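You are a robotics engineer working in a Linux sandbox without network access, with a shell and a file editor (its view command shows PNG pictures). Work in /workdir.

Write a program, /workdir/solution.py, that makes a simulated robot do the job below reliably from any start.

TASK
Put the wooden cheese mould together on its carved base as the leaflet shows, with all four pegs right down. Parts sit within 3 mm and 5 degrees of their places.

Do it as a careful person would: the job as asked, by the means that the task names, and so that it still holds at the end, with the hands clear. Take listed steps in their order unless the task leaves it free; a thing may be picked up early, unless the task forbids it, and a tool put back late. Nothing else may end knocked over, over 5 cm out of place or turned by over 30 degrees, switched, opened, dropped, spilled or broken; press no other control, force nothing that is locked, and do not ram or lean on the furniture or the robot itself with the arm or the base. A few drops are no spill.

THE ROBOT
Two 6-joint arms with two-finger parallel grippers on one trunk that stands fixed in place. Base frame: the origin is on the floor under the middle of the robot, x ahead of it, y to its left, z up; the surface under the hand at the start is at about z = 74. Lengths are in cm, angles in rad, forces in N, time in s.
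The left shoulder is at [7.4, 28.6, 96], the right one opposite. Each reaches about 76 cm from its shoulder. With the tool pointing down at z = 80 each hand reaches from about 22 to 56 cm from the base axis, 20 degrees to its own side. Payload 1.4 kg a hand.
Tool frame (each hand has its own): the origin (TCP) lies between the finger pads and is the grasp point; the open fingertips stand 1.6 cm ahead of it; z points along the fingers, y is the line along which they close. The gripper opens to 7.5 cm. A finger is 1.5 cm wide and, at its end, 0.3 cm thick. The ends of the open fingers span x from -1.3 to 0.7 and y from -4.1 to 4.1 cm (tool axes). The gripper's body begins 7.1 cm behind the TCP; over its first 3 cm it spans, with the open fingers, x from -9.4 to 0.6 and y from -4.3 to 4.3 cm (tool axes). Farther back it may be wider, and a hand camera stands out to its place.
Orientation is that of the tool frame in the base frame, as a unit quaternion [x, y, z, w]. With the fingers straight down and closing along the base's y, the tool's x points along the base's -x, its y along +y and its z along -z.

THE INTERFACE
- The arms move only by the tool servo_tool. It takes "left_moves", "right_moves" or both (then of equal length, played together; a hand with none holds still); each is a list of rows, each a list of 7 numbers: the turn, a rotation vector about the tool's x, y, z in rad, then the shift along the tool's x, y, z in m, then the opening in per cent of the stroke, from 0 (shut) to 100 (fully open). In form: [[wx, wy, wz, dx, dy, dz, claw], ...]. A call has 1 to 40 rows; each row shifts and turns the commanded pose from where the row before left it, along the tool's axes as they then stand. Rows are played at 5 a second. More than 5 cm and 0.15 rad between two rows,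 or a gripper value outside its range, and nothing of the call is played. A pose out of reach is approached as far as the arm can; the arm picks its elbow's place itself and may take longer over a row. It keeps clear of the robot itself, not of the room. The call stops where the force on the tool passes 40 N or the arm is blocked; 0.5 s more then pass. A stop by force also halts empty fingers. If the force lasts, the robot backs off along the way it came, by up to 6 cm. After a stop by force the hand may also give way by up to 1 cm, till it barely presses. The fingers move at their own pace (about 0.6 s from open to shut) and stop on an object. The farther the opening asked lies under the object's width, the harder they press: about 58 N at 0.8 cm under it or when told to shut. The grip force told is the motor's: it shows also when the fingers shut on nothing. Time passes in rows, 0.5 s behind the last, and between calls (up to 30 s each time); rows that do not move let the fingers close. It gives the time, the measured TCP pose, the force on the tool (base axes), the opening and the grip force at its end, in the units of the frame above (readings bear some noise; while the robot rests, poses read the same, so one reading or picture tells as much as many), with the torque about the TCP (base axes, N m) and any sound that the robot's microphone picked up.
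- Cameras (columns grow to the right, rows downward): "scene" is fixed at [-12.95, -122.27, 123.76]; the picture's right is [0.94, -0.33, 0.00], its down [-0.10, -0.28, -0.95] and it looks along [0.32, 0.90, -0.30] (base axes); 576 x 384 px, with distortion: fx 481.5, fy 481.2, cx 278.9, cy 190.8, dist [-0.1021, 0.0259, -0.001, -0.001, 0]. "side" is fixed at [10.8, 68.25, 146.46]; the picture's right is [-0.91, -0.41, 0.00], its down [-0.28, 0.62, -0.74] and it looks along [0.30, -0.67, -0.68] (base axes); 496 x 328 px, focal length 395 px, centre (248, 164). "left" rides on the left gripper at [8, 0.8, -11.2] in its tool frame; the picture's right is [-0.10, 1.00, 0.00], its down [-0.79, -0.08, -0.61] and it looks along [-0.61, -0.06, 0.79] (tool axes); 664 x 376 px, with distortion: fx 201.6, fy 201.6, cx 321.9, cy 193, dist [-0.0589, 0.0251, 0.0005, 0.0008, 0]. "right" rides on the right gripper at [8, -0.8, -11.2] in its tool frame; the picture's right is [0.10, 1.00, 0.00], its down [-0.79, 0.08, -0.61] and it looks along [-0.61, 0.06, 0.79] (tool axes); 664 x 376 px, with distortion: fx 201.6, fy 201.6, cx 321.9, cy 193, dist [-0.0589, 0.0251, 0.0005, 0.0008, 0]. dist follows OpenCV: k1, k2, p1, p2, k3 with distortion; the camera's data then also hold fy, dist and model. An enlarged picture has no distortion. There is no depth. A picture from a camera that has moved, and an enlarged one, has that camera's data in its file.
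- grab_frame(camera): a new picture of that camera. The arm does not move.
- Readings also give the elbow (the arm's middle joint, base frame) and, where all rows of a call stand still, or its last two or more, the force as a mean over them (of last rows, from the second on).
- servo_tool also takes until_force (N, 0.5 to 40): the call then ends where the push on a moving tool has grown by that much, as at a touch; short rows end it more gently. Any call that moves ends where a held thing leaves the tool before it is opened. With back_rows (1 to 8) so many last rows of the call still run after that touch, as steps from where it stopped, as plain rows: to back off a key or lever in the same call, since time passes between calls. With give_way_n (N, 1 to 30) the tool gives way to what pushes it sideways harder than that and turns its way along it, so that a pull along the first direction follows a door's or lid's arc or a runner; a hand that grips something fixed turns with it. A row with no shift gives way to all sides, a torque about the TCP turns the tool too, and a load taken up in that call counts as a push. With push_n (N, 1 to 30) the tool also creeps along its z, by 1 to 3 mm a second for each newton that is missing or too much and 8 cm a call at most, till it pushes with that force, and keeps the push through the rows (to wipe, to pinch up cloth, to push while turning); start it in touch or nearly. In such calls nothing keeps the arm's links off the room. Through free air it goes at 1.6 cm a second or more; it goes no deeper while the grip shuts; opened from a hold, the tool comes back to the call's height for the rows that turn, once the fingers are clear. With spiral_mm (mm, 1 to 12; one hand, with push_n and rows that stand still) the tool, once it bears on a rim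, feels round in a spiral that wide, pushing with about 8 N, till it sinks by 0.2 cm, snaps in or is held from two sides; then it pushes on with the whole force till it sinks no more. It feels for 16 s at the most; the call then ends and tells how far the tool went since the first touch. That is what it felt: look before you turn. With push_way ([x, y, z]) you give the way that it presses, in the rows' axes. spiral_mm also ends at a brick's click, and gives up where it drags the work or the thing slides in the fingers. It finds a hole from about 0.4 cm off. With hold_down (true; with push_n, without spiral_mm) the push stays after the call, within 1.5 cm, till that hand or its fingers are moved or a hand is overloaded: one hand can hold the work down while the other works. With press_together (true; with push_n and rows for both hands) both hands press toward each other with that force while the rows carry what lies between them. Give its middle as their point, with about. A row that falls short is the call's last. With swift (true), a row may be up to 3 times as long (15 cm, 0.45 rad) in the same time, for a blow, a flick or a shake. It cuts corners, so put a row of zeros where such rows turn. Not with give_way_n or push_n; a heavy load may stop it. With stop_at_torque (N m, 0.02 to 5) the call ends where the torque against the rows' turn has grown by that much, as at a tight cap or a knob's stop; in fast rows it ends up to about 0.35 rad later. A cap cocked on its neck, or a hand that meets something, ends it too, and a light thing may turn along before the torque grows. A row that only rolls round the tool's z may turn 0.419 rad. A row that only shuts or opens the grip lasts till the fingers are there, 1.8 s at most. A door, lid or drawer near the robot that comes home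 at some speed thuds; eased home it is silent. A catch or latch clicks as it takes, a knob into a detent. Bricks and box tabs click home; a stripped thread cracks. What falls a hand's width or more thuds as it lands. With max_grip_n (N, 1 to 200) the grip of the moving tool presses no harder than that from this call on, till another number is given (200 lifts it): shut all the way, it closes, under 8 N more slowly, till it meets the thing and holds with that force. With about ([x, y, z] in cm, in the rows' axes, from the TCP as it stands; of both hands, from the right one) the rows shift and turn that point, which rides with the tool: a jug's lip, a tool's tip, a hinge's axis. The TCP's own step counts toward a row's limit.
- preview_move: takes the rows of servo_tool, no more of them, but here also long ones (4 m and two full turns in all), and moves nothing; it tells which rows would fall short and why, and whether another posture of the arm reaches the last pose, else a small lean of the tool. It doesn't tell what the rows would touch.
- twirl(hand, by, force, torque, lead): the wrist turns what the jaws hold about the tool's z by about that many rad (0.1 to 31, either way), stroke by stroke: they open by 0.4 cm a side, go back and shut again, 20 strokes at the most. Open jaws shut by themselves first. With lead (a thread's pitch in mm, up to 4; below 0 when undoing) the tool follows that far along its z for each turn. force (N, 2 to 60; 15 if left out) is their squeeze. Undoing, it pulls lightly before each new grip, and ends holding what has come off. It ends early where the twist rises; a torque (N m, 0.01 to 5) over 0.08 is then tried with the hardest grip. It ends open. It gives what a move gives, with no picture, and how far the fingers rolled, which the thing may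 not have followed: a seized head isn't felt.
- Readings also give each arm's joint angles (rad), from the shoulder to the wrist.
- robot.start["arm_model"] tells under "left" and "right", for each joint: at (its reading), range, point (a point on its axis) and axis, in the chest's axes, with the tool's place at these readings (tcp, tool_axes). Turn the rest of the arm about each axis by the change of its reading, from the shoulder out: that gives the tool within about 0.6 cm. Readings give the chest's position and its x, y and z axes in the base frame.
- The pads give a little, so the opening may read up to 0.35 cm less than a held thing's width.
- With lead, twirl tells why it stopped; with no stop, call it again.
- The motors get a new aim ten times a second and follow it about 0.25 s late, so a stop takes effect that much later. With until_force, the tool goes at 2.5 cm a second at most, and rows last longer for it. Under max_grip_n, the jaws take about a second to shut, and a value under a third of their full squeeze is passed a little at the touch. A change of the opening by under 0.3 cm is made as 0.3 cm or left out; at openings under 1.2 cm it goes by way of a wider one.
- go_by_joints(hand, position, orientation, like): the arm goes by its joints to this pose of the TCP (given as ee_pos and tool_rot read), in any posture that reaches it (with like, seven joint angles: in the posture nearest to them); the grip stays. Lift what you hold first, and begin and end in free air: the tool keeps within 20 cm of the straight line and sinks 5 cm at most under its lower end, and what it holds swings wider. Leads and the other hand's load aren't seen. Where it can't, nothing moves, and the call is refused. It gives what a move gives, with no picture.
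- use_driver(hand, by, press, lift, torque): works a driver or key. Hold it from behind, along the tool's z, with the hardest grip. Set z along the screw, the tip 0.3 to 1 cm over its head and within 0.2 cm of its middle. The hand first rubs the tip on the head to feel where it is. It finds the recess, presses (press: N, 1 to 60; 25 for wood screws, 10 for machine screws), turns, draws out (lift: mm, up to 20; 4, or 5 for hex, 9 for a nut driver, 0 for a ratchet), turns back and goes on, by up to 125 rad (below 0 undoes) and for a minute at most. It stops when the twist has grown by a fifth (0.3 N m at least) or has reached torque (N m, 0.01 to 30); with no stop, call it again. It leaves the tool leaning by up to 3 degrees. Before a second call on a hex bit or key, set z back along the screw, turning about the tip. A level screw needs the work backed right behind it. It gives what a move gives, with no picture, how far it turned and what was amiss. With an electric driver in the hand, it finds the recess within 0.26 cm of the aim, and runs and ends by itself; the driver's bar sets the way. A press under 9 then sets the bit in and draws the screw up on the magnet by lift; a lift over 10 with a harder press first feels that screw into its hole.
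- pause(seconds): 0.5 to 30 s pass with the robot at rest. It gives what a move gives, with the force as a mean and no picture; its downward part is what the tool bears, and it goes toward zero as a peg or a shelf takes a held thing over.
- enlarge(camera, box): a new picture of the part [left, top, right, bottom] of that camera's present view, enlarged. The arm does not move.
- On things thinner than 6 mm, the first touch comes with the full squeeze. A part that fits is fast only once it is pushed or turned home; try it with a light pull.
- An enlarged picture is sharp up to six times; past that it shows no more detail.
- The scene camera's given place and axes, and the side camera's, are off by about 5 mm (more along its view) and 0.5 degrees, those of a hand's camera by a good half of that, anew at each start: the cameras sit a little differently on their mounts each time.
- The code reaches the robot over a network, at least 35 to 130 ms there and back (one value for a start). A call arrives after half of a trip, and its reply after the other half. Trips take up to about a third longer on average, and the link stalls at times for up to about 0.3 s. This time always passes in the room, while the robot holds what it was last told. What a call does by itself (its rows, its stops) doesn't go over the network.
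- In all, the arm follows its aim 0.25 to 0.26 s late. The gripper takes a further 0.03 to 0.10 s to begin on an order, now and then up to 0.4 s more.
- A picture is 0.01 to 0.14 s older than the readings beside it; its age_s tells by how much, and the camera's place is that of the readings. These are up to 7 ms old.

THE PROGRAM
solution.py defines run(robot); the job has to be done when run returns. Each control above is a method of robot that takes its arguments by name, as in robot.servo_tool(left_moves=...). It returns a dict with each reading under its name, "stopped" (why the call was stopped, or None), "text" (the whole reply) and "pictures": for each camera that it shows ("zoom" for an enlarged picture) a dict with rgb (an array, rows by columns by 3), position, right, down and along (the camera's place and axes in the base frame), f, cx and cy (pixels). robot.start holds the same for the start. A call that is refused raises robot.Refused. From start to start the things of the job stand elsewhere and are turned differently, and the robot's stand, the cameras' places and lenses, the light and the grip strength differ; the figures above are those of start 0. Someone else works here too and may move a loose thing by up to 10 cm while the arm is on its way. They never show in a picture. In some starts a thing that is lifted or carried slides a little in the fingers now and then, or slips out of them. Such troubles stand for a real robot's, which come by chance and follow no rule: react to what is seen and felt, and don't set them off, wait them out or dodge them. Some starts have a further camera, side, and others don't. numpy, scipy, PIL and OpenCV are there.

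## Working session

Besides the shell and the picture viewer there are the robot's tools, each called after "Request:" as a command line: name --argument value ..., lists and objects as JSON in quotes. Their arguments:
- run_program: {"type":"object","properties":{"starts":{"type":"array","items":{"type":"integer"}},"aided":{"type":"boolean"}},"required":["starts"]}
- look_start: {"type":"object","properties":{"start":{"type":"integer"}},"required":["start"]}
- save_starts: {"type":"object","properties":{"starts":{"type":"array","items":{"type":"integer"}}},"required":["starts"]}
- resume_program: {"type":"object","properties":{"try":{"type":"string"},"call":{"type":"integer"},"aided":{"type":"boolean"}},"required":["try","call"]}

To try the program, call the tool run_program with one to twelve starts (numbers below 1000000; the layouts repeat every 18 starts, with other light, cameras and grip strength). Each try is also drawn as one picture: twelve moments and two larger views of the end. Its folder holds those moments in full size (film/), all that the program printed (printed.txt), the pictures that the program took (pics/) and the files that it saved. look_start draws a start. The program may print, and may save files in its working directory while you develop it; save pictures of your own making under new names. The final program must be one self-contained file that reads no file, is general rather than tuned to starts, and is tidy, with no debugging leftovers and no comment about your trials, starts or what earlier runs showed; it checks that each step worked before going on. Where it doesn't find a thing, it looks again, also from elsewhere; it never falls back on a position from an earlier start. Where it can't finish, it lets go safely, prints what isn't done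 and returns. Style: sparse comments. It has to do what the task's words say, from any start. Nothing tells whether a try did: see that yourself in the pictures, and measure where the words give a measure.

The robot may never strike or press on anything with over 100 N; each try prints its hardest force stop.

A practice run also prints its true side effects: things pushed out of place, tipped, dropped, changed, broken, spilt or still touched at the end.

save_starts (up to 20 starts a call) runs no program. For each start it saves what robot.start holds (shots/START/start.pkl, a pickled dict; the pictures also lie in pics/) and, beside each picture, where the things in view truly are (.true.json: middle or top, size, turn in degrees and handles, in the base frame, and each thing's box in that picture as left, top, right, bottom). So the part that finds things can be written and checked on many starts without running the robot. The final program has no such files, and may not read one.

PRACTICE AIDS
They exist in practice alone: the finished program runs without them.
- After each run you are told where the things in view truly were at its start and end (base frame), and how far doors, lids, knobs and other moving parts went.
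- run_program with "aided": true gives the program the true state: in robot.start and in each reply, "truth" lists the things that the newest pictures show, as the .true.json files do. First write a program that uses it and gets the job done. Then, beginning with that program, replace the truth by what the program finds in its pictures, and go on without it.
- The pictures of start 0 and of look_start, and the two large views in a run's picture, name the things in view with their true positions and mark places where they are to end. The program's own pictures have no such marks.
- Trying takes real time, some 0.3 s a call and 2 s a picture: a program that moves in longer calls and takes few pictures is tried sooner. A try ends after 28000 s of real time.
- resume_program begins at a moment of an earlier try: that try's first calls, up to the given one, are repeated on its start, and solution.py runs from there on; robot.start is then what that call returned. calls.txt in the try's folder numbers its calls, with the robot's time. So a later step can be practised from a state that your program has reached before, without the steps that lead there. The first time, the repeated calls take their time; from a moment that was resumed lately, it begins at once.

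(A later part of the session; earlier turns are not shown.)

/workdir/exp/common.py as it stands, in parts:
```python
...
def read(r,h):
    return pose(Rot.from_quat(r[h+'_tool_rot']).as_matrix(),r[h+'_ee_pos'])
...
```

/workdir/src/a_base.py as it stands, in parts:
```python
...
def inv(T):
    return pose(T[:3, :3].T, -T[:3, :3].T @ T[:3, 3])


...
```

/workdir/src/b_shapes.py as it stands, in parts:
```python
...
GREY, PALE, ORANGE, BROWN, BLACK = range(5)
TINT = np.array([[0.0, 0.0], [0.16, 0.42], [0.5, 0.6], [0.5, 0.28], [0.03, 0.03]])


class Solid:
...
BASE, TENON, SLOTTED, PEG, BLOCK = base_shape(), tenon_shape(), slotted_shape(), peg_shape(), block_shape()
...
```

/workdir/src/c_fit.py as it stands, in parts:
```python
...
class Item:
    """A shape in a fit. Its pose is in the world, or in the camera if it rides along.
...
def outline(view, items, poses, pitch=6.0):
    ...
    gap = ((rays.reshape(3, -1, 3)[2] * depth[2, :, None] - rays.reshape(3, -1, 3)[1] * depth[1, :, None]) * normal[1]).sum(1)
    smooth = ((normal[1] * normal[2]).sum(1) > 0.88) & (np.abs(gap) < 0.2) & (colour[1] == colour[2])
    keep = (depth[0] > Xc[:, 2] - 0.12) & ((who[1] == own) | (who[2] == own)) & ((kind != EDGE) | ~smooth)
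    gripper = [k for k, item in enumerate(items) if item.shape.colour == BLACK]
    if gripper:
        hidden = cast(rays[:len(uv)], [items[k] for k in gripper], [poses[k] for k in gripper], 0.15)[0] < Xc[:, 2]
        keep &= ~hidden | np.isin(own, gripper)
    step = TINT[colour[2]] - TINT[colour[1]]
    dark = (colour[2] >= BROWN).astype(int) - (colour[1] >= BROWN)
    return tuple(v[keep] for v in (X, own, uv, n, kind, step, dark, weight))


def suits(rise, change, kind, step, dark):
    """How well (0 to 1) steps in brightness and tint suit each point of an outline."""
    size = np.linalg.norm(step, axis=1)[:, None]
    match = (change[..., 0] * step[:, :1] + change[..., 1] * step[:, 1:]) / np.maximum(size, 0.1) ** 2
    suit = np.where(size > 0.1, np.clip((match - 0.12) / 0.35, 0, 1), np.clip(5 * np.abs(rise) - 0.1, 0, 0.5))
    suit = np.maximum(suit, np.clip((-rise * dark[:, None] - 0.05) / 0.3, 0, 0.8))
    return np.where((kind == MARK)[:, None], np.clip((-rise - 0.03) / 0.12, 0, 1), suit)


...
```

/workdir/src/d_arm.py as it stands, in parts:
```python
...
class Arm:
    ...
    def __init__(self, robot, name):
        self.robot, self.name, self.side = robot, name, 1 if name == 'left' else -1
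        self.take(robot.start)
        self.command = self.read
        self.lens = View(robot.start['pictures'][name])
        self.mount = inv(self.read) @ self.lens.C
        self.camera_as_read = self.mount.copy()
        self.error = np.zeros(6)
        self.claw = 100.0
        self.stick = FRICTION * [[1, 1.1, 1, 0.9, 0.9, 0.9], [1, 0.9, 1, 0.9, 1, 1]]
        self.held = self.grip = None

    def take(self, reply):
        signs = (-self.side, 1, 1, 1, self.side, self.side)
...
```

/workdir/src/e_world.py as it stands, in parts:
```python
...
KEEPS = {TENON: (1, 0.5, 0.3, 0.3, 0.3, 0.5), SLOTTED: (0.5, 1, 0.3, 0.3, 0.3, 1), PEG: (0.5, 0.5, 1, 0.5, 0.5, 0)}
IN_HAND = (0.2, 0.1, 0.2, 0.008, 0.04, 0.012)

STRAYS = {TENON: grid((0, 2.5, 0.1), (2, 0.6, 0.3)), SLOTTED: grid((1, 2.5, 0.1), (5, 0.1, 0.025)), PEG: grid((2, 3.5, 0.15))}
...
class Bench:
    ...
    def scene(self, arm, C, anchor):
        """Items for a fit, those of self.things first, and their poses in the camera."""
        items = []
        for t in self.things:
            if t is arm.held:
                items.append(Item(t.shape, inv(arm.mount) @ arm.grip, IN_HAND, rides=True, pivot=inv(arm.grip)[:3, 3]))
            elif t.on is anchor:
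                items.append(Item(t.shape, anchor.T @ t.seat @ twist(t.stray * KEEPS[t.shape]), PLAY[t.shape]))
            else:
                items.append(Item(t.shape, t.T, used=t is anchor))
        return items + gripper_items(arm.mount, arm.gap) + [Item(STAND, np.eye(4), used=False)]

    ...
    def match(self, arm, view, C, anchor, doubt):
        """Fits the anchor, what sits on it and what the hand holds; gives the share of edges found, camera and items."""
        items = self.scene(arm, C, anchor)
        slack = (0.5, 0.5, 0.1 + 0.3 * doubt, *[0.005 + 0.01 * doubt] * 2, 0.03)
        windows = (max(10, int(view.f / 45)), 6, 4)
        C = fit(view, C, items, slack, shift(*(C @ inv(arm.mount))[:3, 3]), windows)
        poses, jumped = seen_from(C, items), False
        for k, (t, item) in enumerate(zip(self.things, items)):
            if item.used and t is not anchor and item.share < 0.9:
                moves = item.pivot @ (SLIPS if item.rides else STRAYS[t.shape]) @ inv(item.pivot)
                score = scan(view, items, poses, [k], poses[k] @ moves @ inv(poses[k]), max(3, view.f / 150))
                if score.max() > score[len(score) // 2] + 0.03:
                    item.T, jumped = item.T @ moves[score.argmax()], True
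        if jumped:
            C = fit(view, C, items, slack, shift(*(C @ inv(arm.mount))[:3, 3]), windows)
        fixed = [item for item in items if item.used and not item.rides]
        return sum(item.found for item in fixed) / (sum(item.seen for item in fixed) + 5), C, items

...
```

```bash
cd /workdir && cat src/g_plan.py src/h_job.py
```

```text
# ---------------------------------------------------------------- planning

def holds(places, tilts):
    """Tool poses in a part's frame, and the risk in each."""
    ways = [(p, tilt) for p in places for tilt in tilts]
    return (np.array([shift(*p) @ DOWN @ turn(y=-tilt * DEG) @ shift(z=-0.7) for p, tilt in ways]),
            np.array([0.05 * p[0] ** 2 + 2 * (p[2] - places[0][2]) + ((tilt - 5) / 25) ** 2 for p, tilt in ways]))


def spins(n):
    return np.array([turn(z=2 * np.pi * k / n) for k in range(n)])


TILTS = range(-20, 36, 5)
WALL_HOLDS = holds([(x, 0, z) for x in (-3, -1.5, 0, 1.5, 3) for z in (4.3, 5.1)], TILTS)
HOLDS = {TENON: WALL_HOLDS, SLOTTED: WALL_HOLDS, PEG: holds([(0, 0, 6.35)], TILTS),
         BASE: holds([(x, s * 7.07, DECK + 0.75) for x in (-3.6, 0, 3.6) for s in (-1, 1)], range(-5, 36, 5))}
SPINS = {TENON: spins(2), SLOTTED: spins(2), PEG: spins(24), BASE: spins(2)}
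OPENING = {TENON: 3.2, SLOTTED: 3.2, PEG: 2.9, BASE: 2.0}
GRIPPED = {TENON: 1.55, SLOTTED: 1.55, PEG: 1.58, BASE: 0.68}
# A standing wall may be taken askew: it rights itself between the closing fingers.
SKEWS = np.array([0, -12, 12, -24, 24]) * DEG

SEATS = {TENON: [shift(0, s * SEAT, DECK) for s in (-1, 1)],
         SLOTTED: [flat(s * 5.8, 0, DECK, -s * np.pi / 2) for s in (-1, 1)],
         PEG: [shift(s * HOLE_X, u * SEAT, DECK + WALL_H - PEG_SHAFT) for s in (-1, 1) for u in (-1, 1)]}
APPROACH = {TENON: [shift(), shift(z=2.5)], SLOTTED: [shift(), shift(0, 4.8, 1)], PEG: [shift(z=0.5), shift(z=4.5)]}
HOPELESS = 40.0


def shortfall(room, enough, least):
    return 5 * (np.maximum(enough - room, 0) / (enough - least)) ** 2 + HOPELESS * (room < least)


def reach_risk(side, tools):
    return shortfall(leeway(side, tools).min(0), 4.0, 0.8)


def crowd_risk(tools, gap, things):
    near = [t for t in things if np.linalg.norm(tools[..., :2, 3] - t.T[:2, 3], axis=-1).min() < 28]
    return shortfall(clearance(tools, gap, near).min(0), 1.0, 0.2)


def stand_risk(tools, gap):
    if tools[..., 0, 3].min() > 33:
        return 0.0
    return shortfall(clearance(tools, gap, ROBOT).min(0), 2.6, 0.0)


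@functools.lru_cache(None)
def seat_ways(shape, k):
    """Tool poses (step, spin, hold) in the base's frame for filling a seat, and their risk amid the other parts."""
    seat = SEATS[shape][k]
    tools = (seat @ np.array(APPROACH[shape]))[:, None, None] @ SPINS[shape][:, None] @ HOLDS[shape][0]
    stages = list(SEATS)[:list(SEATS).index(shape) + 1]
    others = [Thing(kind, T) for kind in stages for T in SEATS[kind] if T is not seat]
    risk = crowd_risk(tools, OPENING[shape], others) + HOLDS[shape][1]
    if shape is PEG:
        outward = np.sign(seat[0, 3]) * ((tools[1] @ shift(8, 0, -11.2))[..., 0, 3] - seat[0, 3])
        risk = risk + np.interp(outward, (-3, 0), (2.5, 0))
    return tools, risk


def put_risk(side, base, shape, k, things):
    tools, risk = seat_ways(shape, k)
    tools = base @ tools
    risk = risk + reach_risk(side, tools) + stand_risk(tools, OPENING[shape])
    return risk + crowd_risk(tools, OPENING[shape], things) if things else risk


def pick_ways(side, part, things):
    """Poses in which the fingers may meet the part, and the risk (way, hold) in each."""
    skews = SKEWS[:1] if part.shape in (PEG, BASE) else SKEWS
    poses = np.array([part.T @ shift(z=5) @ turn(x=a) @ shift(z=-5) @ S for a in skews for S in SPINS[part.shape]])
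    tools = np.array([poses, poses @ shift(z=3)])[:, :, None] @ HOLDS[part.shape][0]
    gap = OPENING[part.shape]
    risk = reach_risk(side, tools) + stand_risk(tools, gap) + crowd_risk(tools, gap, [t for t in things if t is not part])
    return poses, risk + np.repeat(6 * np.abs(skews), len(SPINS[part.shape]))[:, None]


def matchings(risk):
    """The least total risk of giving each part (row) a seat (column), and that choice of seats."""
    rows = range(len(risk))
    return min((sum(risk[i][k] for i, k in zip(rows, order)), order) for order in itertools.permutations(range(len(risk[0])), len(risk)))


def footprint(thing):
    (x0, y0, _), (x1, y1, _) = thing.shape.pts.min(0), thing.shape.pts.max(0)
    t = np.linspace(0, 1, 13)
    xs, ys = x0 + t * (x1 - x0), y0 + t * (y1 - y0)
    return apply(thing.T, np.vstack([box(xs, (y0, y1), (1,)), box((x0, x1), ys, (1,))]))


def better_place(things, base):
    """Where to draw the base so that the arms reach every seat: (its poses on the way, side, hold), or None to leave it."""
    loose = [t for t in things if t is not base]
    picks = {side: {t: pick_ways(side, t, things)[1].min(0) for t in loose if t.shape in SEATS} for side in (1, -1)}

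    def job_risk(T):
        total = 0.0
        for shape, seats in SEATS.items():
            puts = {side: [put_risk(side, T, shape, k, ()).min(0) for k in range(len(seats))] for side in picks}
            total += matchings([[min((picks[side][t] + puts[side][k]).min() for side in picks) for k in range(len(seats))]
                                for t in loose if t.shape is shape])[0]
        return total

    def route(move, haste):
        """Poses on the way; with haste the turn comes before the shift."""
        return [moved(base.T, np.r_[move[:2] * s ** haste, 0, 0, 0, move[2] * (1 - (1 - s) ** haste)]) for s in np.arange(1, 9) / 8]

    rims = np.vstack([footprint(t) for t in loose if not t.on])
    grabs = {side: pick_ways(side, base, things)[1] + HOLDS[BASE][1] for side in picks}
    best, choice = job_risk(base.T) - 6, None
    moves = box(np.arange(-15, 2, 1.5), np.arange(-12, 13, 2), np.arange(-72, 73, 12) * DEG)
    efforts = 0.3 * np.hypot(moves[:, 0], moves[:, 1]) + 3 * np.abs(moves[:, 2])
    for effort, move in zip(np.sort(efforts), moves[np.argsort(efforts)]):
        if effort + 4 > best:
            break
        room, path = max(((distance(rims, [Thing(BASE, T) for T in path]), path) for path in (route(move, 1), route(move, 2.5))),
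                         key=lambda way: way[0])
        if room < 0.5 or apply(path[-1], BASE.pts)[:, 0].min() < max(rims[:, 0].min(), 23):
            continue
        risk = effort + 2 * max(2.5 - room, 0) + job_risk(path[-1])
        if risk < best:
            tools = np.array(path[1::2])[:, None, None] @ SPINS[BASE][:, None] @ HOLDS[BASE][0]
            crowd = crowd_risk(tools, OPENING[BASE], loose) + stand_risk(tools, OPENING[BASE])
            for side, grab in grabs.items():
                both = risk + 0.5 * (grab + crowd + reach_risk(side, tools))
                if both.min() < best:
                    spin, hold = np.unravel_index(both.argmin(), both.shape)
                    best, choice = both.min(), (path, side, SPINS[BASE][spin] @ HOLDS[BASE][0][hold])
    return choice


# ---------------------------------------------------------------- the job

class Job(Bench):
    @property
    def base(self):
        return self.all(BASE)[0]

    def see(self, arm, anchor, doubt=0.6, region=None):
        if not (self.look(arm, anchor, doubt, region) or self.look(arm, anchor, doubt + 2)):
            raise Trouble(f'the {anchor.name} is not where it was')

    def grasp(self, arm, part, way, hold):
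        """Closes the fingers on a part; `way` is the pose, in its own frame, in which they are to meet it."""
        def goal(up):
            return part.T @ way @ shift(z=up) @ hold

        anchor, fine = part.on or part, 0.13 if part.shape is PEG else 0.22
        self.park(self.arms[arm.side > 0])
        if abs(arm.gap - OPENING[part.shape]) > 0.2:
            arm.set_claw(OPENING[part.shape])
        self.travel(arm, goal(5.5))
        self.see(arm, anchor, 2.2)
        hover = 2.2 if part.shape in (PEG, BASE) else 3.2
        arm.slide(goal(hover), pace=1.0)
        self.see(arm, anchor)
        arm.settle(goal(hover), (0, 0, 1), (0.3, 0.25, 0.4, 0.035, 0.035, 0.035), goal(0), tries=5)
        arm.slide(goal(0), pace=0.8)
        arm.settle(goal(0), (0, 0, 1), (1.2 * fine, fine, fine, 0.025, 0.03, 0.025), goal(0), tries=5)
        miss = inv(arm.T) @ goal(0)
        arm.set_claw(0)
        if not GRIPPED[part.shape] - 0.35 < arm.gap < GRIPPED[part.shape] + 0.35:
            raise Trouble(f'the {arm.name} hand missed the {part.name}')
        arm.grip = twist(np.r_[miss[:3, 3], rotv(miss)] * (1, 0, 1, 0, 1, 0)) @ inv(hold)
        arm.held, part.on, part.T = part, None, arm.T @ arm.grip

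    def release(self, arm, on=None, seat=None):
        part, arm.held = arm.held, None
        part.T, part.on, part.seat = arm.T @ arm.grip, on, seat
        if not on:
            part.T = flat(*part.T[:2, 3], TABLE_Z, yaw_of(part.T))
        arm.set_claw(OPENING[part.shape])
        arm.slide(shift(z=4) @ arm.T, pace=0.8)
        self.see(arm, on or part, 0.6 if on else 1.5)

    def draw_base(self, path, side, hold):
        """Pinches a rail of the base and slides it along the path."""
        arm, base = self.arms[side < 0], self.base
        moves = [offset(base.T, T) for T in path]
        self.grasp(arm, base, np.eye(4), hold)
        goals = [moved(shift(z=0.1) @ base.T, move) @ inv(arm.grip) for move in moves]
        arm.slide(*goals, pace=1.0)
        aim = goals[-1]
        for _ in range(3):
            miss = offset(arm.T @ arm.grip, goals[-1] @ arm.grip) * (1, 1, 0, 0, 0, 1)
            if np.linalg.norm(miss) > 0.6 or abs(miss[5]) > 0.05:
                aim = moved(aim @ arm.grip, miss) @ inv(arm.grip)
                arm.slide(aim, pace=0.6)
        arm.relax()
        self.release(arm)

    def put_tenon(self, arm, seat):
        """Leaning a little, the wall is drawn across the groove till its lower edge catches in it."""
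        base, wall = self.base, arm.held

        def goal(across, up, lean=4 * DEG):
            return base.T @ seat @ shift(0, across, up) @ turn(x=lean) @ inv(arm.grip)

        def stray():
            return (inv(base.T @ seat) @ arm.T @ arm.grip)[:3, 3]

        self.travel(arm, goal(0, 3))
        self.see(arm, base, 2.2)
        for start in (0.15, 0.25, 0.1, 0.35, 0.0):
            arm.slide(goal(start, 1.2), pace=0.8)
            self.see(arm, base)
            arm.settle(goal(start, 0.6), arm.grip[:3, 3], (0.15, 0.08, 0.25, 0.015, 0.015, 0.008), base.T, 0.35)
            arm.sink(stray()[2] - 0.35)
            for across in (-0.3, -0.7, -1.1, -1.6):
                if stray()[2] > 0.3:
                    arm.slide(goal(across, -0.05), pace=0.25)
            arm.relax()
            self.see(arm, base)
            if stray()[2] < 0.4:
                arm.slide(goal(0, -0.1, 0), pace=0.3)
                arm.press(goal(0, 0, 0), -4 * UP, arm.grip[:3, 3])
                arm.relax()
                self.see(arm, base)
                if stray()[2] < 0.2:
                    return self.release(arm, base, seat)
        raise Trouble(f'a {wall.name} does not go into its groove')

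    def put_slotted(self, arm, seat, way):
        """Sets the wall on the base before the tenons, and slides it over them."""
        base, tenons = self.base, self.all(TENON, self.base)

        def tips():
            ends = np.array([apply(inv(base.T @ seat) @ t.T, ((-9, 0, 3), (9, 0, 3))) for t in tenons])
            return ends[range(2), ends[..., 1].argmax(1)]

        def goal(out, up):
            return base.T @ seat @ shift(0.7 * tips()[:, 0].mean(), out, up) @ way @ inv(arm.grip)

        def stray():
            return (inv(base.T @ seat) @ arm.T @ arm.grip)[:3, 3]

        def start():
            return tips()[:, 1].max() + THICK / 2 + 0.45

        def entered():
            return stray()[1] - THICK / 2 < tips()[:, 1].min() - 0.5

        self.travel(arm, goal(start() + 0.9, 3))
        self.see(arm, base, 2.2)
        for attempt in range(5):
            arm.slide(goal(start() + 0.2, 0.6), pace=0.6)
            self.see(arm, base)
            arm.settle(goal(start(), 0), apply(arm.grip, (0, 0, 3)), (0.1, 0.15, 0.2, 0.02, 0.01, 0.012), base.T @ seat, 0.3)
            arm.sink(stray()[2] + 0.25)
            for _ in range(3):
                self.see(arm, base)
                aim = goal(start() - 0.2, stray()[2]), apply(arm.grip, (0, 0, 3)), (0.08, 0.2, 0.15, 0.025, 0.012, 0.015), base.T @ seat
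                if arm.settle(*aim, tries=0):
                    break
                arm.settle(*aim, tries=3, free=False)
            before, drag = tips()[:, 1], 0.3
            for _ in range(4):
                arm.slide(goal(before.min() - 0.2, stray()[2] - 0.05), pace=0.3, force=-drag * (base.T @ seat)[:3, 1])
                self.see(arm, base)
                drag += stray()[1] - before.min() + 0.2
                if entered() or (before - tips()[:, 1]).max() > 0.4:
                    break
            if entered():
                break
        else:
            raise Trouble('a slotted wall does not go over the tenons')
        self.push_home(arm, seat, way)

    def push_home(self, arm, seat, way):
        base = self.base

        def stray():
            return (inv(base.T @ seat) @ arm.T @ arm.grip)[:3, 3]

        def goal(out):
            return base.T @ seat @ shift(0.5 * stray()[0], out, 0) @ way @ inv(arm.grip)

        def ajar():
            return apply(inv(base.T @ seat) @ arm.T @ arm.grip, ((-5, 0, 1), (5, 0, 1)))[:, 1].max()

        for force in (0.7, 1.3, 2, 3, 4, 5.5):
            arm.slide(goal(-0.1), pace=0.35, force=-force * (base.T @ seat)[:3, 1])
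            arm.relax()
            self.see(arm, base)
            if ajar() < 0.06:
                break
        self.release(arm, base, seat @ way)

    def put_peg(self, arm, seat, way):
        base, peg = self.base, arm.held
        wall = min(self.all(TENON, base), key=lambda t: np.linalg.norm(t.T[:3, 3] - (base.T @ seat)[:3, 3]))
        hole = shift(np.sign((inv(wall.T) @ base.T @ seat)[0, 3]) * HOLE_X, 0, TENON_TOP)
        depth = WALL_H - PEG_SHAFT - TENON_TOP
        bias = np.zeros(3)

        def mouth():
            return flat(*((wall.T @ hole)[:3, 3] - bias), yaw_of(base.T @ way))

        def goal(up):
            return shift(z=up) @ mouth() @ inv(arm.grip)

        def height():
            return (arm.T @ arm.grip)[2, 3] - mouth()[2, 3]

        def look():
            self.see(arm, base, 0.5, apply(mouth(), box((-3, 3), (-3, 3), (-2, 2))))

        self.travel(arm, goal(4.5))
        self.see(arm, base, 2.2)
        arm.slide(goal(2.6), pace=0.8)
        self.see(arm, base)
        arm.settle(goal(2.6), arm.grip[:3, 3], (0.2, 0.2, 0.4, 0.03, 0.03, 0.1), tries=4)
        arm.slide(goal(0.6), pace=0.5)
        for attempt in range(6):
            for _ in range(3):
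                look()
                aim = goal(0), arm.grip[:3, 3], (0.08, 0.08, 0.15, 0.025, 0.025, 0.1), base.T, 0.4
                if arm.settle(*aim, tries=0):
                    break
                arm.settle(*aim, tries=5)
            arm.sink(height() + 0.8)
            for force in (4, 8):
                if height() > -0.7:
                    arm.press(shift(z=-0.3) @ arm.T, -force * UP, arm.grip[:3, 3])
            if height() < -0.7:
                break
            arm.relax()
            look()
            if height() < -0.55:
                break
            # The tip stands on the tenon: that tells how far away it truly is along the line of sight.
            sight = peg.T[:3, 3] - (arm.T @ arm.mount)[:3, 3]
            bias = sight / sight[2] * np.clip((wall.T @ hole)[2, 3] - peg.T[2, 3], -0.4, 0.4)
            arm.sink(-0.5)
        else:
            raise Trouble('a peg does not find its hole')
        force = 8
        while force < 33:
            before = height()
            arm.press(goal(max(before - 0.6, depth)), -force * UP, arm.grip[:3, 3])
            if height() < depth - 0.012 * force:
                arm.relax()
                look()
                if height() < depth + 0.12:
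                    break
            force += 4 * (before - height() < 0.8)
        arm.relax()
        self.release(arm, base, inv(base.T) @ shift(z=depth) @ mouth())

    def fill(self, shape, free):
        """Takes one loose part of this shape to one of the free seats."""
        base = self.base
        parts = [t for t in self.all(shape) if t.on is not base]
        options = {}
        for part, arm in itertools.product(parts, self.arms):
            poses, pick = pick_ways(arm.side, part, self.things)
            others = [t for t in self.things if base not in (t, t.on) and t is not part]
            for k in free:
                put = put_risk(arm.side, base.T, shape, k, others)
                risk = pick.min(0) + put.min(0)
                h = risk.argmin()
                options.setdefault((part, k), []).append(
                    (risk[h], arm, inv(part.T) @ poses[pick[:, h].argmin()], HOLDS[shape][0][h], SPINS[shape][put[:, h].argmin()]))
        best = {key: min(ways, key=lambda way: way[0]) for key, ways in options.items()}
        order = matchings([[best[part, k][0] for k in free] for part in parts])[1]
        part, k = max(((part, free[i]) for part, i in zip(parts, order)), key=lambda key: best[key][0])
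        self.move(part, SEATS[shape][k], *best[part, k])

    def move(self, part, seat, risk, arm, way, hold, spin):
        self.grasp(arm, part, way, hold)
        arm.slide(shift(z=3.5) @ arm.T, pace=0.6)
        if part.shape is TENON:
            self.put_tenon(arm, seat @ spin)
        elif part.shape is SLOTTED:
            self.put_slotted(arm, seat, spin)
        else:
            self.put_peg(arm, seat, spin)

    def free_seats(self, shape):
        taken = [t.seat[:2, 3] for t in self.all(shape, self.base)]
        return [k for k, T in enumerate(SEATS[shape]) if all(np.linalg.norm(T[:2, 3] - p) > 3 for p in taken)]

    def build(self):
        if not self.all(TENON, self.base) and (move := better_place(self.things, self.base)):
            self.draw_base(*move)
        for shape in SEATS:
            while free := self.free_seats(shape):
                self.fill(shape, free)
        for arm in self.arms:
            self.park(arm)
```

```bash
cd /workdir && cat exp/devlog.py exp/e10.py mk.sh dev.py mont2.py; ls runs | tail -20
```

```text
import pickle,time,builtins,traceback,copy,base64
np.set_printoptions(precision=2,suppress=True,linewidth=200,floatmode='fixed')
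LOG=open('log.txt','w')
class S: n=0;calls=0;t=0;pic=0;truth=None;last=None;call0=0
def log(*a): print(f'[{S.calls} {S.t:.0f}s]',*a,file=LOG,flush=True)
def six(T): return np.r_[T[:3,3],rotv(T)/DEG]
def six_flat(T):
    y=yaw_of(T);return np.r_[T[:3,3],rotv(turn(z=-y)@T)[:2]/DEG,y/DEG]
def draw(view,C,items):
    im=view.rgb.copy()
    X,own,uv,n,kind,step,dark,w=outline(view,items,seen_from(C,items))
    if len(X)<1: return im
    off,suit=edge_candidates(view,uv,n,kind,step,dark,4)
    good=(suit*(np.abs(off)<1.6)).max(1)>0.15
    for p,g in zip(uv,good): cv2.circle(im,tuple(np.round(p*8).astype(int)),7,(0,255,0) if g else (255,0,255),-1,cv2.LINE_AA,3)
    return im
class Spy:
    def __init__(s,robot): s._r=robot;s.start=robot.start;s.Refused=robot.Refused
    def __getattr__(s,k):
        f=getattr(s._r,k)
        def g(**kw):
            r=f(**kw);S.calls+=1;S.t=r.get('t',S.t);S.reply=r
            if r.get('truth'): S.truth=r['truth']
            if r.get('stopped'): log('STOPPED',r['stopped'],'|',r['text'][:300].replace('\n',' '))
            elif 'out of reach' in r.get('text',''): log('SHORT',[l for l in r['text'].splitlines() if 'reach' in l])
            elif 'sound' in r.get('text','') or 'hear' in r.get('text',''): log('TEXT',[l for l in r['text'].splitlines() if 'sound' in l or 'hear' in l])
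            return r
        return g
def wrapm(cls,name,after=None,before=None):
    if not hasattr(cls,name): return
    f=getattr(cls,name)
    def g(self,*a,**k):
        if before: before(self,*a,**k)
        r=f(self,*a,**k)
        if after: after(self,r,*a,**k)
        return r
    setattr(cls,name,g)
def dump(job):
    ix={t:i for i,t in enumerate(job.things)}
    return dict(things=[(t.name,t.T,ix.get(t.on),t.seat) for t in job.things],calls=S.calls,
        arms=[{**{k:copy.deepcopy(v) for k,v in vars(a).items() if k not in ('robot','lens','held')},'held':ix.get(a.held)} for a in job.arms])
def restore(job,st):
    sh={v:k for k,v in NAMES.items()}
    job.things=[Thing(sh[n],T,None,seat) for n,T,on,seat in st['things']]
    for t,(n,T,on,seat) in zip(job.things,st['things']): t.on=None if on is None else job.things[on]
    for a,d in zip(job.arms,st['arms']):
        vars(a).update(d);a.held=None if d['held'] is None else job.things[d['held']]
STATES=open('states.pkl','wb')
def keep(job,tag): pickle.dump((tag,dump(job)),STATES);STATES.flush()
def before_look(self,arm,anchor,doubt=0.6,region=None):
    S.last=None;keep(self,('look',arm.name,self.things.index(anchor),doubt,region))
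def after_match(self,r,arm,view,*a):
    if S.last is None or r[0]>S.last[0]: S.last=(*r,view)
wrapm(Bench,'match',after_match)
def true_rel(anchor):
    tr=[t for t in S.truth or [] if t['name'] in SH]
    b=[t for t in tr if SH[t['name']] is anchor.shape]
    if not b: return []
    B=tpose(min(b,key=lambda t:np.linalg.norm(t['centre'][:2]-anchor.T[:2,3])))
    if abs(wrap(yaw_of(B)-yaw_of(anchor.T)))>1.57: B=B@turn(z=np.pi)
    return [(SH[t['name']],apply(inv(B),t['centre']),t['tilt']) for t in tr]
def after_look(self,r,arm,anchor,*a,**k):
    share,C,items,view=S.last;S.pic+=1
    im=draw(view,C,items);cv2.putText(im,f'call {S.calls}',(5,370),0,.5,(255,255,0))
    cv2.imwrite(f'fit{S.calls:03d}.jpg',im[...,::-1],[1,88])
    e=arm.error
    log('look',arm.name,anchor.name,'%.2f'%share,six_flat(anchor.T)[[0,1,5]],'err',e[2:3],e[3:5]/DEG,'f',int(view.f),'' if r else 'FAILED')
    tr=true_rel(anchor)
    for t in self.things:
        if t is arm.held or (t.on is anchor and anchor.shape is BASE):
            T=inv(anchor.T)@t.T;mid=apply(T,(0,0,t.shape.pts[:,2].max()/2))
            c=[p for s,p,_ in tr if s is t.shape]
            d=min(c,key=lambda p:np.linalg.norm(p-mid))-mid if c else ''
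            log('      ','HELD' if t is arm.held else '    ',t.name[:5],'%.2f'%t.share,six_flat(T),'true-est',d,*(('grip',six(inv(arm.grip))[:3]) if t is arm.held else ()))
wrapm(Bench,'look',after_look,before_look)
wrapm(Bench,'calibrate',lambda self,r,arm:log('cal',arm.name,six(inv(arm.camera_as_read)@arm.mount)))
def bs(self,*a,**k): S.n=S.calls
def af(self,r,goal,point=(0,0,0),*a,**k):
    if S.calls>S.n: m=offset(self.T@shift(*point),goal@shift(*point));log('   settle',r,S.calls-S.n,m[:3],m[3:]/DEG)
wrapm(Arm,'settle',af,bs)
def asl(self,r,*g,**k): m=offset(self.T,g[-1]);log('   slide miss',m[:3],m[3:]/DEG,'F',S.reply[self.name+'_force'])
wrapm(Arm,'slide',asl)
def bsk(self,*d): S.T0=self.T
wrapm(Arm,'sink',lambda self,r,d:log('   sink %.2f'%d,offset(S.T0,self.T)[:3],'F',S.reply[self.name+'_force']),bsk)
wrapm(Arm,'press',lambda self,r,g,f,p:log('   press',f,'moved',offset(S.T0@shift(*p),self.T@shift(*p))[:3],'F',S.reply[self.name+'_force']),bsk)
wrapm(Arm,'set_claw',lambda self,r,w,**k:log('   claw',w,self.gap))
def bmove(self,part,seat,risk,arm,way,hold,spin):
    keep(self,('move',));log('MOVE',part.name,part.T[:2,3],'seat',seat[:2,3],'risk %.1f'%risk,arm.name,'skew %.0f'%(np.arccos(min(way[2,2],1))/DEG),'hold',hold[:3,3],'tilt %.0f'%(np.arcsin(hold[0,2])/DEG),'yaw %.0f'%(yaw_of(self.base.T@seat@spin)/DEG))
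wrapm(Job,'move',None,bmove)
wrapm(Job,'draw_base',None,lambda self,path,side,hold:log('DRAW',offset(self.base.T,path[-1]),side,six(hold)))
for _n in ('put_tenon','put_slotted','put_peg','push_home','release'):
    wrapm(Job,_n,None,lambda self,*a,_n=_n,**k:(keep(self,(_n,)),log('>>',_n)))
def tpose(t):
    return flat(t['centre'][0],t['centre'][1],t['foot_top_z'][0],(t['yaw']+(90 if t['name']=='slotted wall' else 0))*DEG)
SH={'carved mould base':BASE,'tenon wall':TENON,'slotted wall':SLOTTED,'mould peg':PEG,'peg block':BLOCK}
def from_truth(job,truth):
    job.things=[Thing(SH[t['name']],tpose(t)) for t in truth if t['name'] in SH]
    block=job.all(BLOCK)[0]
    for p in job.all(PEG):
        x=min(BLOCK_HOLES,key=lambda x:np.linalg.norm(apply(block.T,(x,0,0))-p.T[:3,3]))
        p.on,p.seat=block,shift(x,0,0.5);p.T=block.T@p.seat
def fresh_start(robot):
    pics={};tr={}
    for c in ('scene','left','right'):
        r=robot.grab_frame(camera=c);pics.update(r['pictures'])
        for t in r.get('truth') or []: tr[(t['name'],tuple(t['centre']))]=t
    st=dict(robot.pause(seconds=0.5));st['pictures']=pics;st['truth']=list(tr.values())
    robot.start=st
def verdict(job):
    tr={}
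    for c in ('scene','left','right'):
        for t in job.robot.grab_frame(camera=c).get('truth') or []: tr[(t['name'],tuple(t['centre']))]=t
    S.truth=list(tr.values());o=[]
    for s,p,tilt in true_rel(job.base):
        if s in SEATS: o.append('%s%.2f'%(NAMES[s][0],min(np.linalg.norm(apply(T,(0,0,s.pts[:,2].max()/2))-p) for T in SEATS[s])))
    return ' '.join(sorted(o))
def run(robot):
    job=Job(Spy(robot));from_truth(job,robot.start['truth'])
    for a in job.arms: job.calibrate(a)
    try: job.build()
    except Trouble as e: print('TROUBLE',e,S.calls);log('TROUBLE',e)
    print(verdict(job))
#!/bin/bash
cd /workdir; cat src/*.py "$@" > solution.py; python3 -c "import ast;ast.parse(open('solution.py').read())"
import pickle,sys,json,glob
exec(open('/workdir/src/a_base.py').read())
exec(open('/workdir/exp/common.py').read())
from scipy.optimize import least_squares
from scipy.ndimage import map_coordinates
def proj(p,Xc): return np.c_[Xc[:,0]/Xc[:,2]*p['f']+p['cx'],Xc[:,1]/Xc[:,2]*p['f']+p['cy']]
def pnp(p,X,uv):
    K=np.array([[p['f'],0,p['cx']],[0,p['f'],p['cy']],[0,0,1]])
    ok,r,t=cv2.solvePnP(np.array(X,float),np.array(uv,float),K,None,flags=cv2.SOLVEPNP_SQPNP)
    r,t=cv2.solvePnPRefineLM(np.array(X,float),np.array(uv,float),K,None,r,t)
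    return pose(rotm(r),t.ravel())
def rect(p,T,o,ax,ay,ru,rv,s=50):
    u=np.arange(ru[0],ru[1],1/s);v=np.arange(rv[1],rv[0],-1/s)
    U,V=np.meshgrid(u,v)
    X=np.array(o)+U.reshape(-1,1)*np.array(ax)+V.reshape(-1,1)*np.array(ay)
    uv=proj(p,apply(T,X)).astype(np.float32)
    im=cv2.remap(np.ascontiguousarray(p['rgb']),uv[:,0].reshape(U.shape),uv[:,1].reshape(U.shape),cv2.INTER_CUBIC)
    for a in range(int(np.ceil(ru[0])),int(ru[1])+1):
        x=int(round((a-ru[0])*s));cv2.line(im,(x,0),(x,12),(0,0,255),1);cv2.putText(im,str(a),(x+2,24),0,.4,(0,0,255))
    for a in range(int(np.ceil(rv[0])),int(rv[1])+1):
        y=int(round((rv[1]-a)*s));cv2.line(im,(0,y),(12,y),(0,0,255),1);cv2.putText(im,str(a),(14,y+4),0,.4,(0,0,255))
    return im
def save(f,im): cv2.imwrite(f,np.ascontiguousarray(im[...,::-1]))
def start(s): return pickle.load(open(f'/workdir/shots/{s}/start.pkl','rb'))
def ray(p,uv):
    K=np.array([[p['f'],0,p['cx']],[0,p.get('fy',p['f']),p['cy']],[0,0,1]])
    n=cv2.undistortPoints(np.array([[uv]],float),K,np.array(p.get('dist',[0]*5),float))[0,0]
    C=campose(p);d=C[:3,:3]@np.r_[n,1];return C[:3,3],d/np.linalg.norm(d)
def tri(rays):
    A=sum(np.eye(3)-np.outer(d,d) for o,d in rays);b=sum((np.eye(3)-np.outer(d,d))@o for o,d in rays)
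    return np.linalg.solve(A,b)
def truth(s):
    th={}
    for f in glob.glob(f'/workdir/shots/{s}/pics/*.true.json'):
        for t in json.load(open(f))['things']: th[(t['name'],tuple(t['centre']))]=t
    return [t for k,t in sorted(th.items())]
for _f in ('b_shapes','c_fit'): exec(open(f'/workdir/src/{_f}.py').read())
def draw(view,C,items,scale=1):
    im=cv2.resize(view.rgb,None,fx=scale,fy=scale,interpolation=cv2.INTER_CUBIC)
    poses=[it.T if it.rides else inv(C)@it.T for it in items]
    X,own,uv,n,kind,step,dark,w=outline(view,items,poses)
    if len(X)<1: return im
    off,suit=edge_candidates(view,uv,n,kind,step,dark,4)
    good=(suit*(np.abs(off)<1.6)).max(1)>0.15
    for p,g in zip(uv,good): cv2.circle(im,tuple(np.round(((p+.5)*scale-.5)*8).astype(int)),8,(0,255,0) if g else (255,0,255),-1,cv2.LINE_AA,3)
    return im
def tile(ims,cols):
    ims=list(ims)
    while len(ims)%cols: ims.append(np.zeros_like(ims[0]))
    return np.vstack([np.hstack(ims[i:i+cols]) for i in range(0,len(ims),cols)])
def tpose(t):
    y=t['yaw']+(90 if t['name']=='slotted wall' else 0)
    return flat(t['centre'][0],t['centre'][1],t['foot_top_z'][0],y*DEG)
SH={'carved mould base':BASE,'tenon wall':TENON,'slotted wall':SLOTTED,'mould peg':PEG,'peg block':BLOCK}
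for _f in ("d_arm","e_world","g_plan"): exec(open(f'/workdir/src/{_f}.py').read())
np.set_printoptions(precision=2,suppress=True,linewidth=200)
def things_of(truth):
    th=[Thing(SH[t['name']],tpose(t)) for t in truth if t['name'] in SH]
    block=[t for t in th if t.shape is BLOCK][0]
    for p in th:
        if p.shape is PEG: p.on=block;p.seat=inv(block.T)@p.T
    return th
import sys,glob
from PIL import Image,ImageDraw
def mont(files,out,cols=3,w=560):
    ims=[Image.open(f).convert('RGB') for f in files]
    h=int(w*ims[0].size[1]/ims[0].size[0])
    M=Image.new('RGB',(w*cols,h*((len(ims)+cols-1)//cols)))
    for i,(im,f) in enumerate(zip(ims,files)):
        im=im.resize((w,h));ImageDraw.Draw(im).text((3,3),f.split('/')[-1],fill='yellow')
        M.paste(im,((i%cols)*w,(i//cols)*h))
    M.save(out)
if __name__=='__main__':
    mont(sys.argv[4:],sys.argv[1],int(sys.argv[2]),int(sys.argv[3]))
022_start8
023_start0
024_start2
025_start2
026_start0
026_start13
026_start15
026_start3
026_start6
026_start9
027_start3
028_start3
029_start13
029_start3
030_start0
031_start0
032_start0
032_start13
032_start15
032_start3
```

View /workdir/start0/pics/000_scene.png

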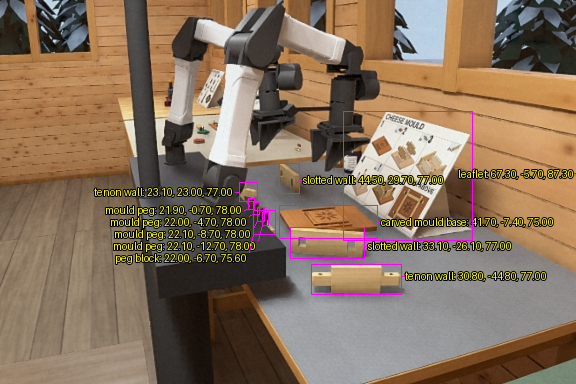

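View /workdir/start0/pics/000_side.png

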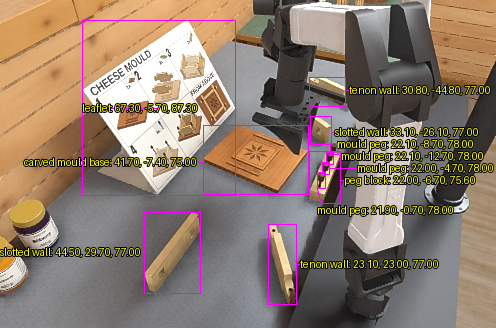

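```bash
cd /workdir && python3 - <<'E'
import re
def sub(f,a,b,n=1):
    s=open(f).read();assert s.count(a)>=1,(f,a);open(f,'w').write(s.replace(a,b) if n==0 else s.replace(a,b,n))
sub('src/b_shapes.py',"[0.03, 0.03]])\n","[0.03, 0.03]])\nSHADE = np.array([0.3, 0.0, 0.3, 1.1, 1.1])\n")
sub('src/c_fit.py',"dark = (colour[2] >= BROWN).astype(int) - (colour[1] >= BROWN)","dark = SHADE[colour[2]] - SHADE[colour[1]]")
sub('src/c_fit.py',"    suit = np.maximum(suit, np.clip((-rise * dark[:, None] - 0.05) / 0.3, 0, 0.8))\n",
"    suit = np.maximum(suit, np.clip((-rise * dark[:, None] - 0.06) / 0.3, 0, 0.8) * ((match > -0.6) | (np.abs(dark) > 0.5)[:, None]))\n")
sub('src/e_world.py',"IN_HAND = (0.2, 0.1, 0.2, 0.008, 0.04, 0.012)\n","WALL_IN_HAND = (0.2, 0.05, 0.2, 0.008, 0.04, 0.008)\nIN_HAND = {TENON: WALL_IN_HAND, SLOTTED: WALL_IN_HAND, PEG: (0.1, 0.05, 0.15, 0.008, 0.04, 0), BASE: WALL_IN_HAND}\n")
sub('src/e_world.py',"""                items.append(Item(t.shape, inv(arm.mount) @ arm.grip, IN_HAND, rides=True, pivot=inv(arm.grip)[:3, 3]))
""","""                slack = 0.0 if arm.firm else IN_HAND[t.shape]
                items.append(Item(t.shape, inv(arm.mount) @ arm.grip, slack, rides=True, pivot=inv(arm.grip)[:3, 3]))
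""")
sub('src/e_world.py',"if item.used and t is not anchor and item.share < 0.9:","if item.used and t is not anchor and item.share < 0.9 and not (item.rides and arm.firm):")
sub('src/d_arm.py',"        self.held = self.grip = None\n","        self.held = self.grip = None\n        self.firm = False\n")
E
sed -n 1,40p t13.py; grep -n "" runs/032_start13/log.txt | sed -n '1,400p' | grep -n ">> put_slotted" ; tail -60 runs/032_start13/log.txt | cut -c1-170
```

```text
from dev import *
ims=[]
for s in map(int,sys.argv[1:]):
    th=things_of(truth(s));base=[t for t in th if t.shape is BASE][0]
    im=np.full((400,260,3),255,np.uint8)
    def P(p): return np.round(np.c_[(p[:,0]-12)*4,200-p[:,1]*4]).astype(np.int32)
    for t in th: cv2.fillConvexPoly(im,cv2.convexHull(P(t.pts)),{BASE:(230,150,80),PEG:(90,40,20)}.get(t.shape,(200,190,120)))
    for sd in (1,-1): cv2.circle(im,tuple(P(np.array([[6,30*sd]]))[0]),53*4,(0,0,255),1)
    c=better_place(th,base)
    if c: cv2.polylines(im,[cv2.convexHull(P(apply(c[0][-1],BASE.pts)))],True,(255,0,0),1)
    cv2.putText(im,str(s),(3,15),0,.5,(0,0,0));ims.append(im)
save('v/a.png',tile(ims,len(ims)))
87:87:[81 142s] >> put_slotted
[118 184s]        HELD slott 0.98 [-10.32  -0.05   1.36  -0.06   0.32  89.89] true-est [0.01 0.08 0.14] grip [-0.53  0.01  4.98]
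[118 184s]             tenon 0.70 [ 0.97  5.77  1.34  0.22 -0.21 -0.06] true-est [-0.04 -0.03  0.06]
[119 188s]    slide miss [ 0.09 -0.21 -0.12] [ 0.10  0.01 -0.12] F [0.1, -0.1, -0.6]
[120 188s] look left base 0.86 [ 41.42  -1.25 -79.40] err [-0.26] [2.23 0.42] f 267 
[120 188s]             tenon 0.95 [  -0.12   -5.83    1.44    0.27    0.28 -179.70] true-est [ 0.03  0.01 -0.04]
[120 188s]        HELD slott 0.98 [-8.12 -0.05  1.45 -0.15 -0.53 90.11] true-est [ 0.02 -0.04  0.05] grip [-0.54  0.00  4.95]
[120 188s]             tenon 0.75 [ 1.48  5.78  1.37  0.33 -0.17 -0.24] true-est [ 0.05 -0.05  0.03]
[121 191s]    slide miss [ 0.08 -0.13  0.55] [-0.17 -0.24 -0.08] F [-0.5, -0.2, -1.5]
[122 191s] look left base 0.87 [ 41.48  -1.05 -79.08] err [-0.23] [2.19 0.47] f 269 
[122 191s]             tenon 0.92 [  -0.12   -5.83    1.46    0.47    0.31 -179.84] true-est [ 0.02  0.00 -0.06]
[122 191s]        HELD slott 0.99 [-10.64  -0.23   1.51   0.45   0.70  89.64] true-est [ 0.04 -0.01 -0.01] grip [-0.52  0.00  4.91]
[122 191s]             tenon 0.71 [ 1.49  5.78  1.36  0.14 -0.19 -0.15] true-est [ 0.04 -0.07  0.04]
[123 192s]    settle True 1 [-0.15  0.03 -0.26] [0.17 0.12 0.07]
[124 194s]    sink 0.51 [-0.15  0.02 -0.27] F [-0.1, 0.2, 0.3]
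[125 194s] look left base 0.88 [ 41.50  -1.10 -79.24] err [-0.22] [2.13 0.57] f 266 
[125 194s]             tenon 0.93 [  -0.08   -5.83    1.43    0.46    0.31 -179.74] true-est [-0.02  0.00 -0.03]
[125 194s]        HELD slott 0.98 [-10.41  -0.07   1.37   0.05   0.51  90.11] true-est [-0.01  0.11  0.13] grip [-0.53  0.01  4.96]
[125 194s]             tenon 0.73 [ 1.50  5.78  1.35  0.22 -0.20 -0.10] true-est [ 0.03 -0.06  0.05]
[128 198s]    settle True 3 [ 0.09 -0.16 -0.00] [ 0.17 -0.45  0.01]
[129 198s] look left base 0.89 [ 41.46  -1.14 -79.33] err [-0.25] [2.10 0.68] f 267 
[129 198s]             tenon 0.94 [  -0.06   -5.83    1.43    0.49    0.33 -179.71] true-est [-0.03 -0.00 -0.03]
[129 198s]        HELD slott 1.00 [-10.35  -0.07   1.36  -0.06   0.55  90.06] true-est [0.03 0.09 0.14] grip [-0.53  0.01  4.98]
[129 198s]             tenon 0.73 [ 1.50  5.78  1.34  0.24 -0.19 -0.06] true-est [ 0.03 -0.06  0.06]
[130 199s]    settle True 1 [ 0.10 -0.17  0.03] [ 0.14 -0.54  0.03]
[131 199s] look left base 0.88 [ 41.42  -1.18 -79.32] err [-0.28] [2.11 0.59] f 269 
[131 199s]             tenon 0.93 [  -0.07   -5.82    1.42    0.46    0.34 -179.76] true-est [-0.02 -0.01 -0.02]
[131 199s]        HELD slott 0.98 [-10.33  -0.05   1.33  -0.12   0.45  89.97] true-est [0.02 0.07 0.17] grip [-0.53  0.01  4.98]
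[131 199s]             tenon 0.73 [ 1.51  5.78  1.34  0.25 -0.19 -0.05] true-est [ 0.02 -0.06  0.06]
[132 203s]    slide miss [ 0.15 -0.34 -0.09] [-0.17 -0.10  0.14] F [-0.8, 0.8, -0.1]
[133 203s] look left base 0.86 [ 41.42  -1.27 -79.44] err [-0.23] [2.18 0.39] f 268 
[133 203s]             tenon 0.94 [  -0.11   -5.83    1.45    0.04    0.28 -179.74] true-est [ 0.02  0.02 -0.05]
[133 203s]        HELD slott 0.97 [-7.74 -0.07  1.43  0.03 -0.37 90.02] true-est [ 0.05 -0.01  0.07] grip [-0.54  0.00  4.96]
[133 203s]             tenon 0.75 [ 1.87  5.79  1.38  0.34 -0.18 -0.19] true-est [ 0.07 -0.05  0.02]
[134 205s]    slide miss [-0.14  0.19 -0.11] [ 0.62  0.38 -0.04] F [-0.1, -0.3, -1.5]
[135 205s] look left base 0.90 [ 41.46  -1.20 -79.38] err [-0.26] [2.27 0.41] f 268 
[135 205s]             tenon 0.95 [  -0.11   -5.84    1.47    0.34    0.27 -179.86] true-est [ 0.01  0.02 -0.07]
[135 205s]        HELD slott 1.00 [-6.98  0.03  1.49 -0.60 -0.24 89.91] true-est [0.06 0.02 0.01] grip [-0.53  0.01  4.93]
[135 205s]             tenon 0.74 [ 2.62  5.78  1.39  0.34 -0.15 -0.58] true-est [0.04 0.01 0.01]
[136 208s]    slide miss [ 0.36 -0.13  0.42] [-0.31 -0.58 -0.19] F [-0.9, 0.5, -0.9]
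[137 208s] look left base 0.85 [ 41.52  -1.07 -78.98] err [-0.24] [2.19 0.48] f 275 
[137 208s]             tenon 0.93 [  -0.09   -5.82    1.44    0.39    0.31 -179.87] true-est [-0.00 -0.01 -0.04]
[137 208s]        HELD slott 0.91 [-10.70  -0.44   1.61   0.54   0.65  89.76] true-est [ 0.06  0.01 -0.01] grip [-0.53  0.00  4.92]
[137 208s]             tenon 0.77 [ 2.64  5.79  1.38  0.23 -0.16 -0.57] true-est [ 0.03 -0.01  0.02]
[139 211s]    settle True 2 [-0.08  0.11 -0.16] [0.27 0.53 0.33]
[140 213s]    sink 0.41 [-0.04  0.08 -0.12] F [0.3, -0.7, -0.3]
[141 213s] look left base 0.87 [ 41.51  -1.03 -79.13] err [-0.22] [2.13 0.48] f 266 
[141 213s]             tenon 0.95 [  -0.04   -5.82    1.42    0.43    0.32 -179.78] true-est [-0.05 -0.00 -0.02]
[141 213s]        HELD slott 1.00 [-10.25  -0.03   1.42  -0.30   0.04  89.90] true-est [0.05 0.05 0.08] grip [-0.53  0.00  4.96]
[141 213s]             tenon 0.76 [ 2.67  5.79  1.35  0.27 -0.15 -0.45] true-est [-0.00 -0.00  0.05]
[142 218s]    slide miss [ 0.16 -0.24 -0.16] [0.09 0.05 0.10] F [-0.7, 1.4, -1.6]
[143 218s] look left base 0.89 [ 41.45  -1.22 -79.43] err [-0.22] [2.16 0.31] f 268 
[143 218s]             tenon 0.95 [   0.27   -5.83    1.48    0.24   -0.01 -179.99] true-est [ 0.03  0.02 -0.08]
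[143 218s]        HELD slott 1.00 [-6.58 -0.02  1.54 -0.23 -0.32 90.19] true-est [ 0.05 -0.00  0.06] grip [-0.54  0.01  4.96]
[143 218s]             tenon 0.77 [ 3.04  5.81  1.40  0.25 -0.06 -0.61] true-est [ 0.03 -0.01  0.00]
[144 220s]    slide miss [ 0.02  0.20 -0.03] [0.40 0.52 0.34] F [0.0, -0.8, -0.3]
[145 220s] look left base 0.88 [ 41.53  -1.19 -79.36] err [-0.26] [2.34 0.34] f 268 
[145 220s]             tenon 0.95 [   0.31   -5.83    1.46   -0.29    0.27 -179.84] true-est [-0.02 -0.05 -0.06]
[145 220s]        HELD slott 1.00 [-5.88 -0.06  1.50 -0.41 -0.57 89.56] true-est [0.05 0.01 0.10] grip [-0.54  0.01  4.96]
[145 220s]             tenon 0.84 [ 3.81  5.82  1.42  0.53 -0.08 -0.43] true-est [ 0.07 -0.07 -0.02]
[145 220s] TROUBLE a slotted wall does not go over the tenons
```

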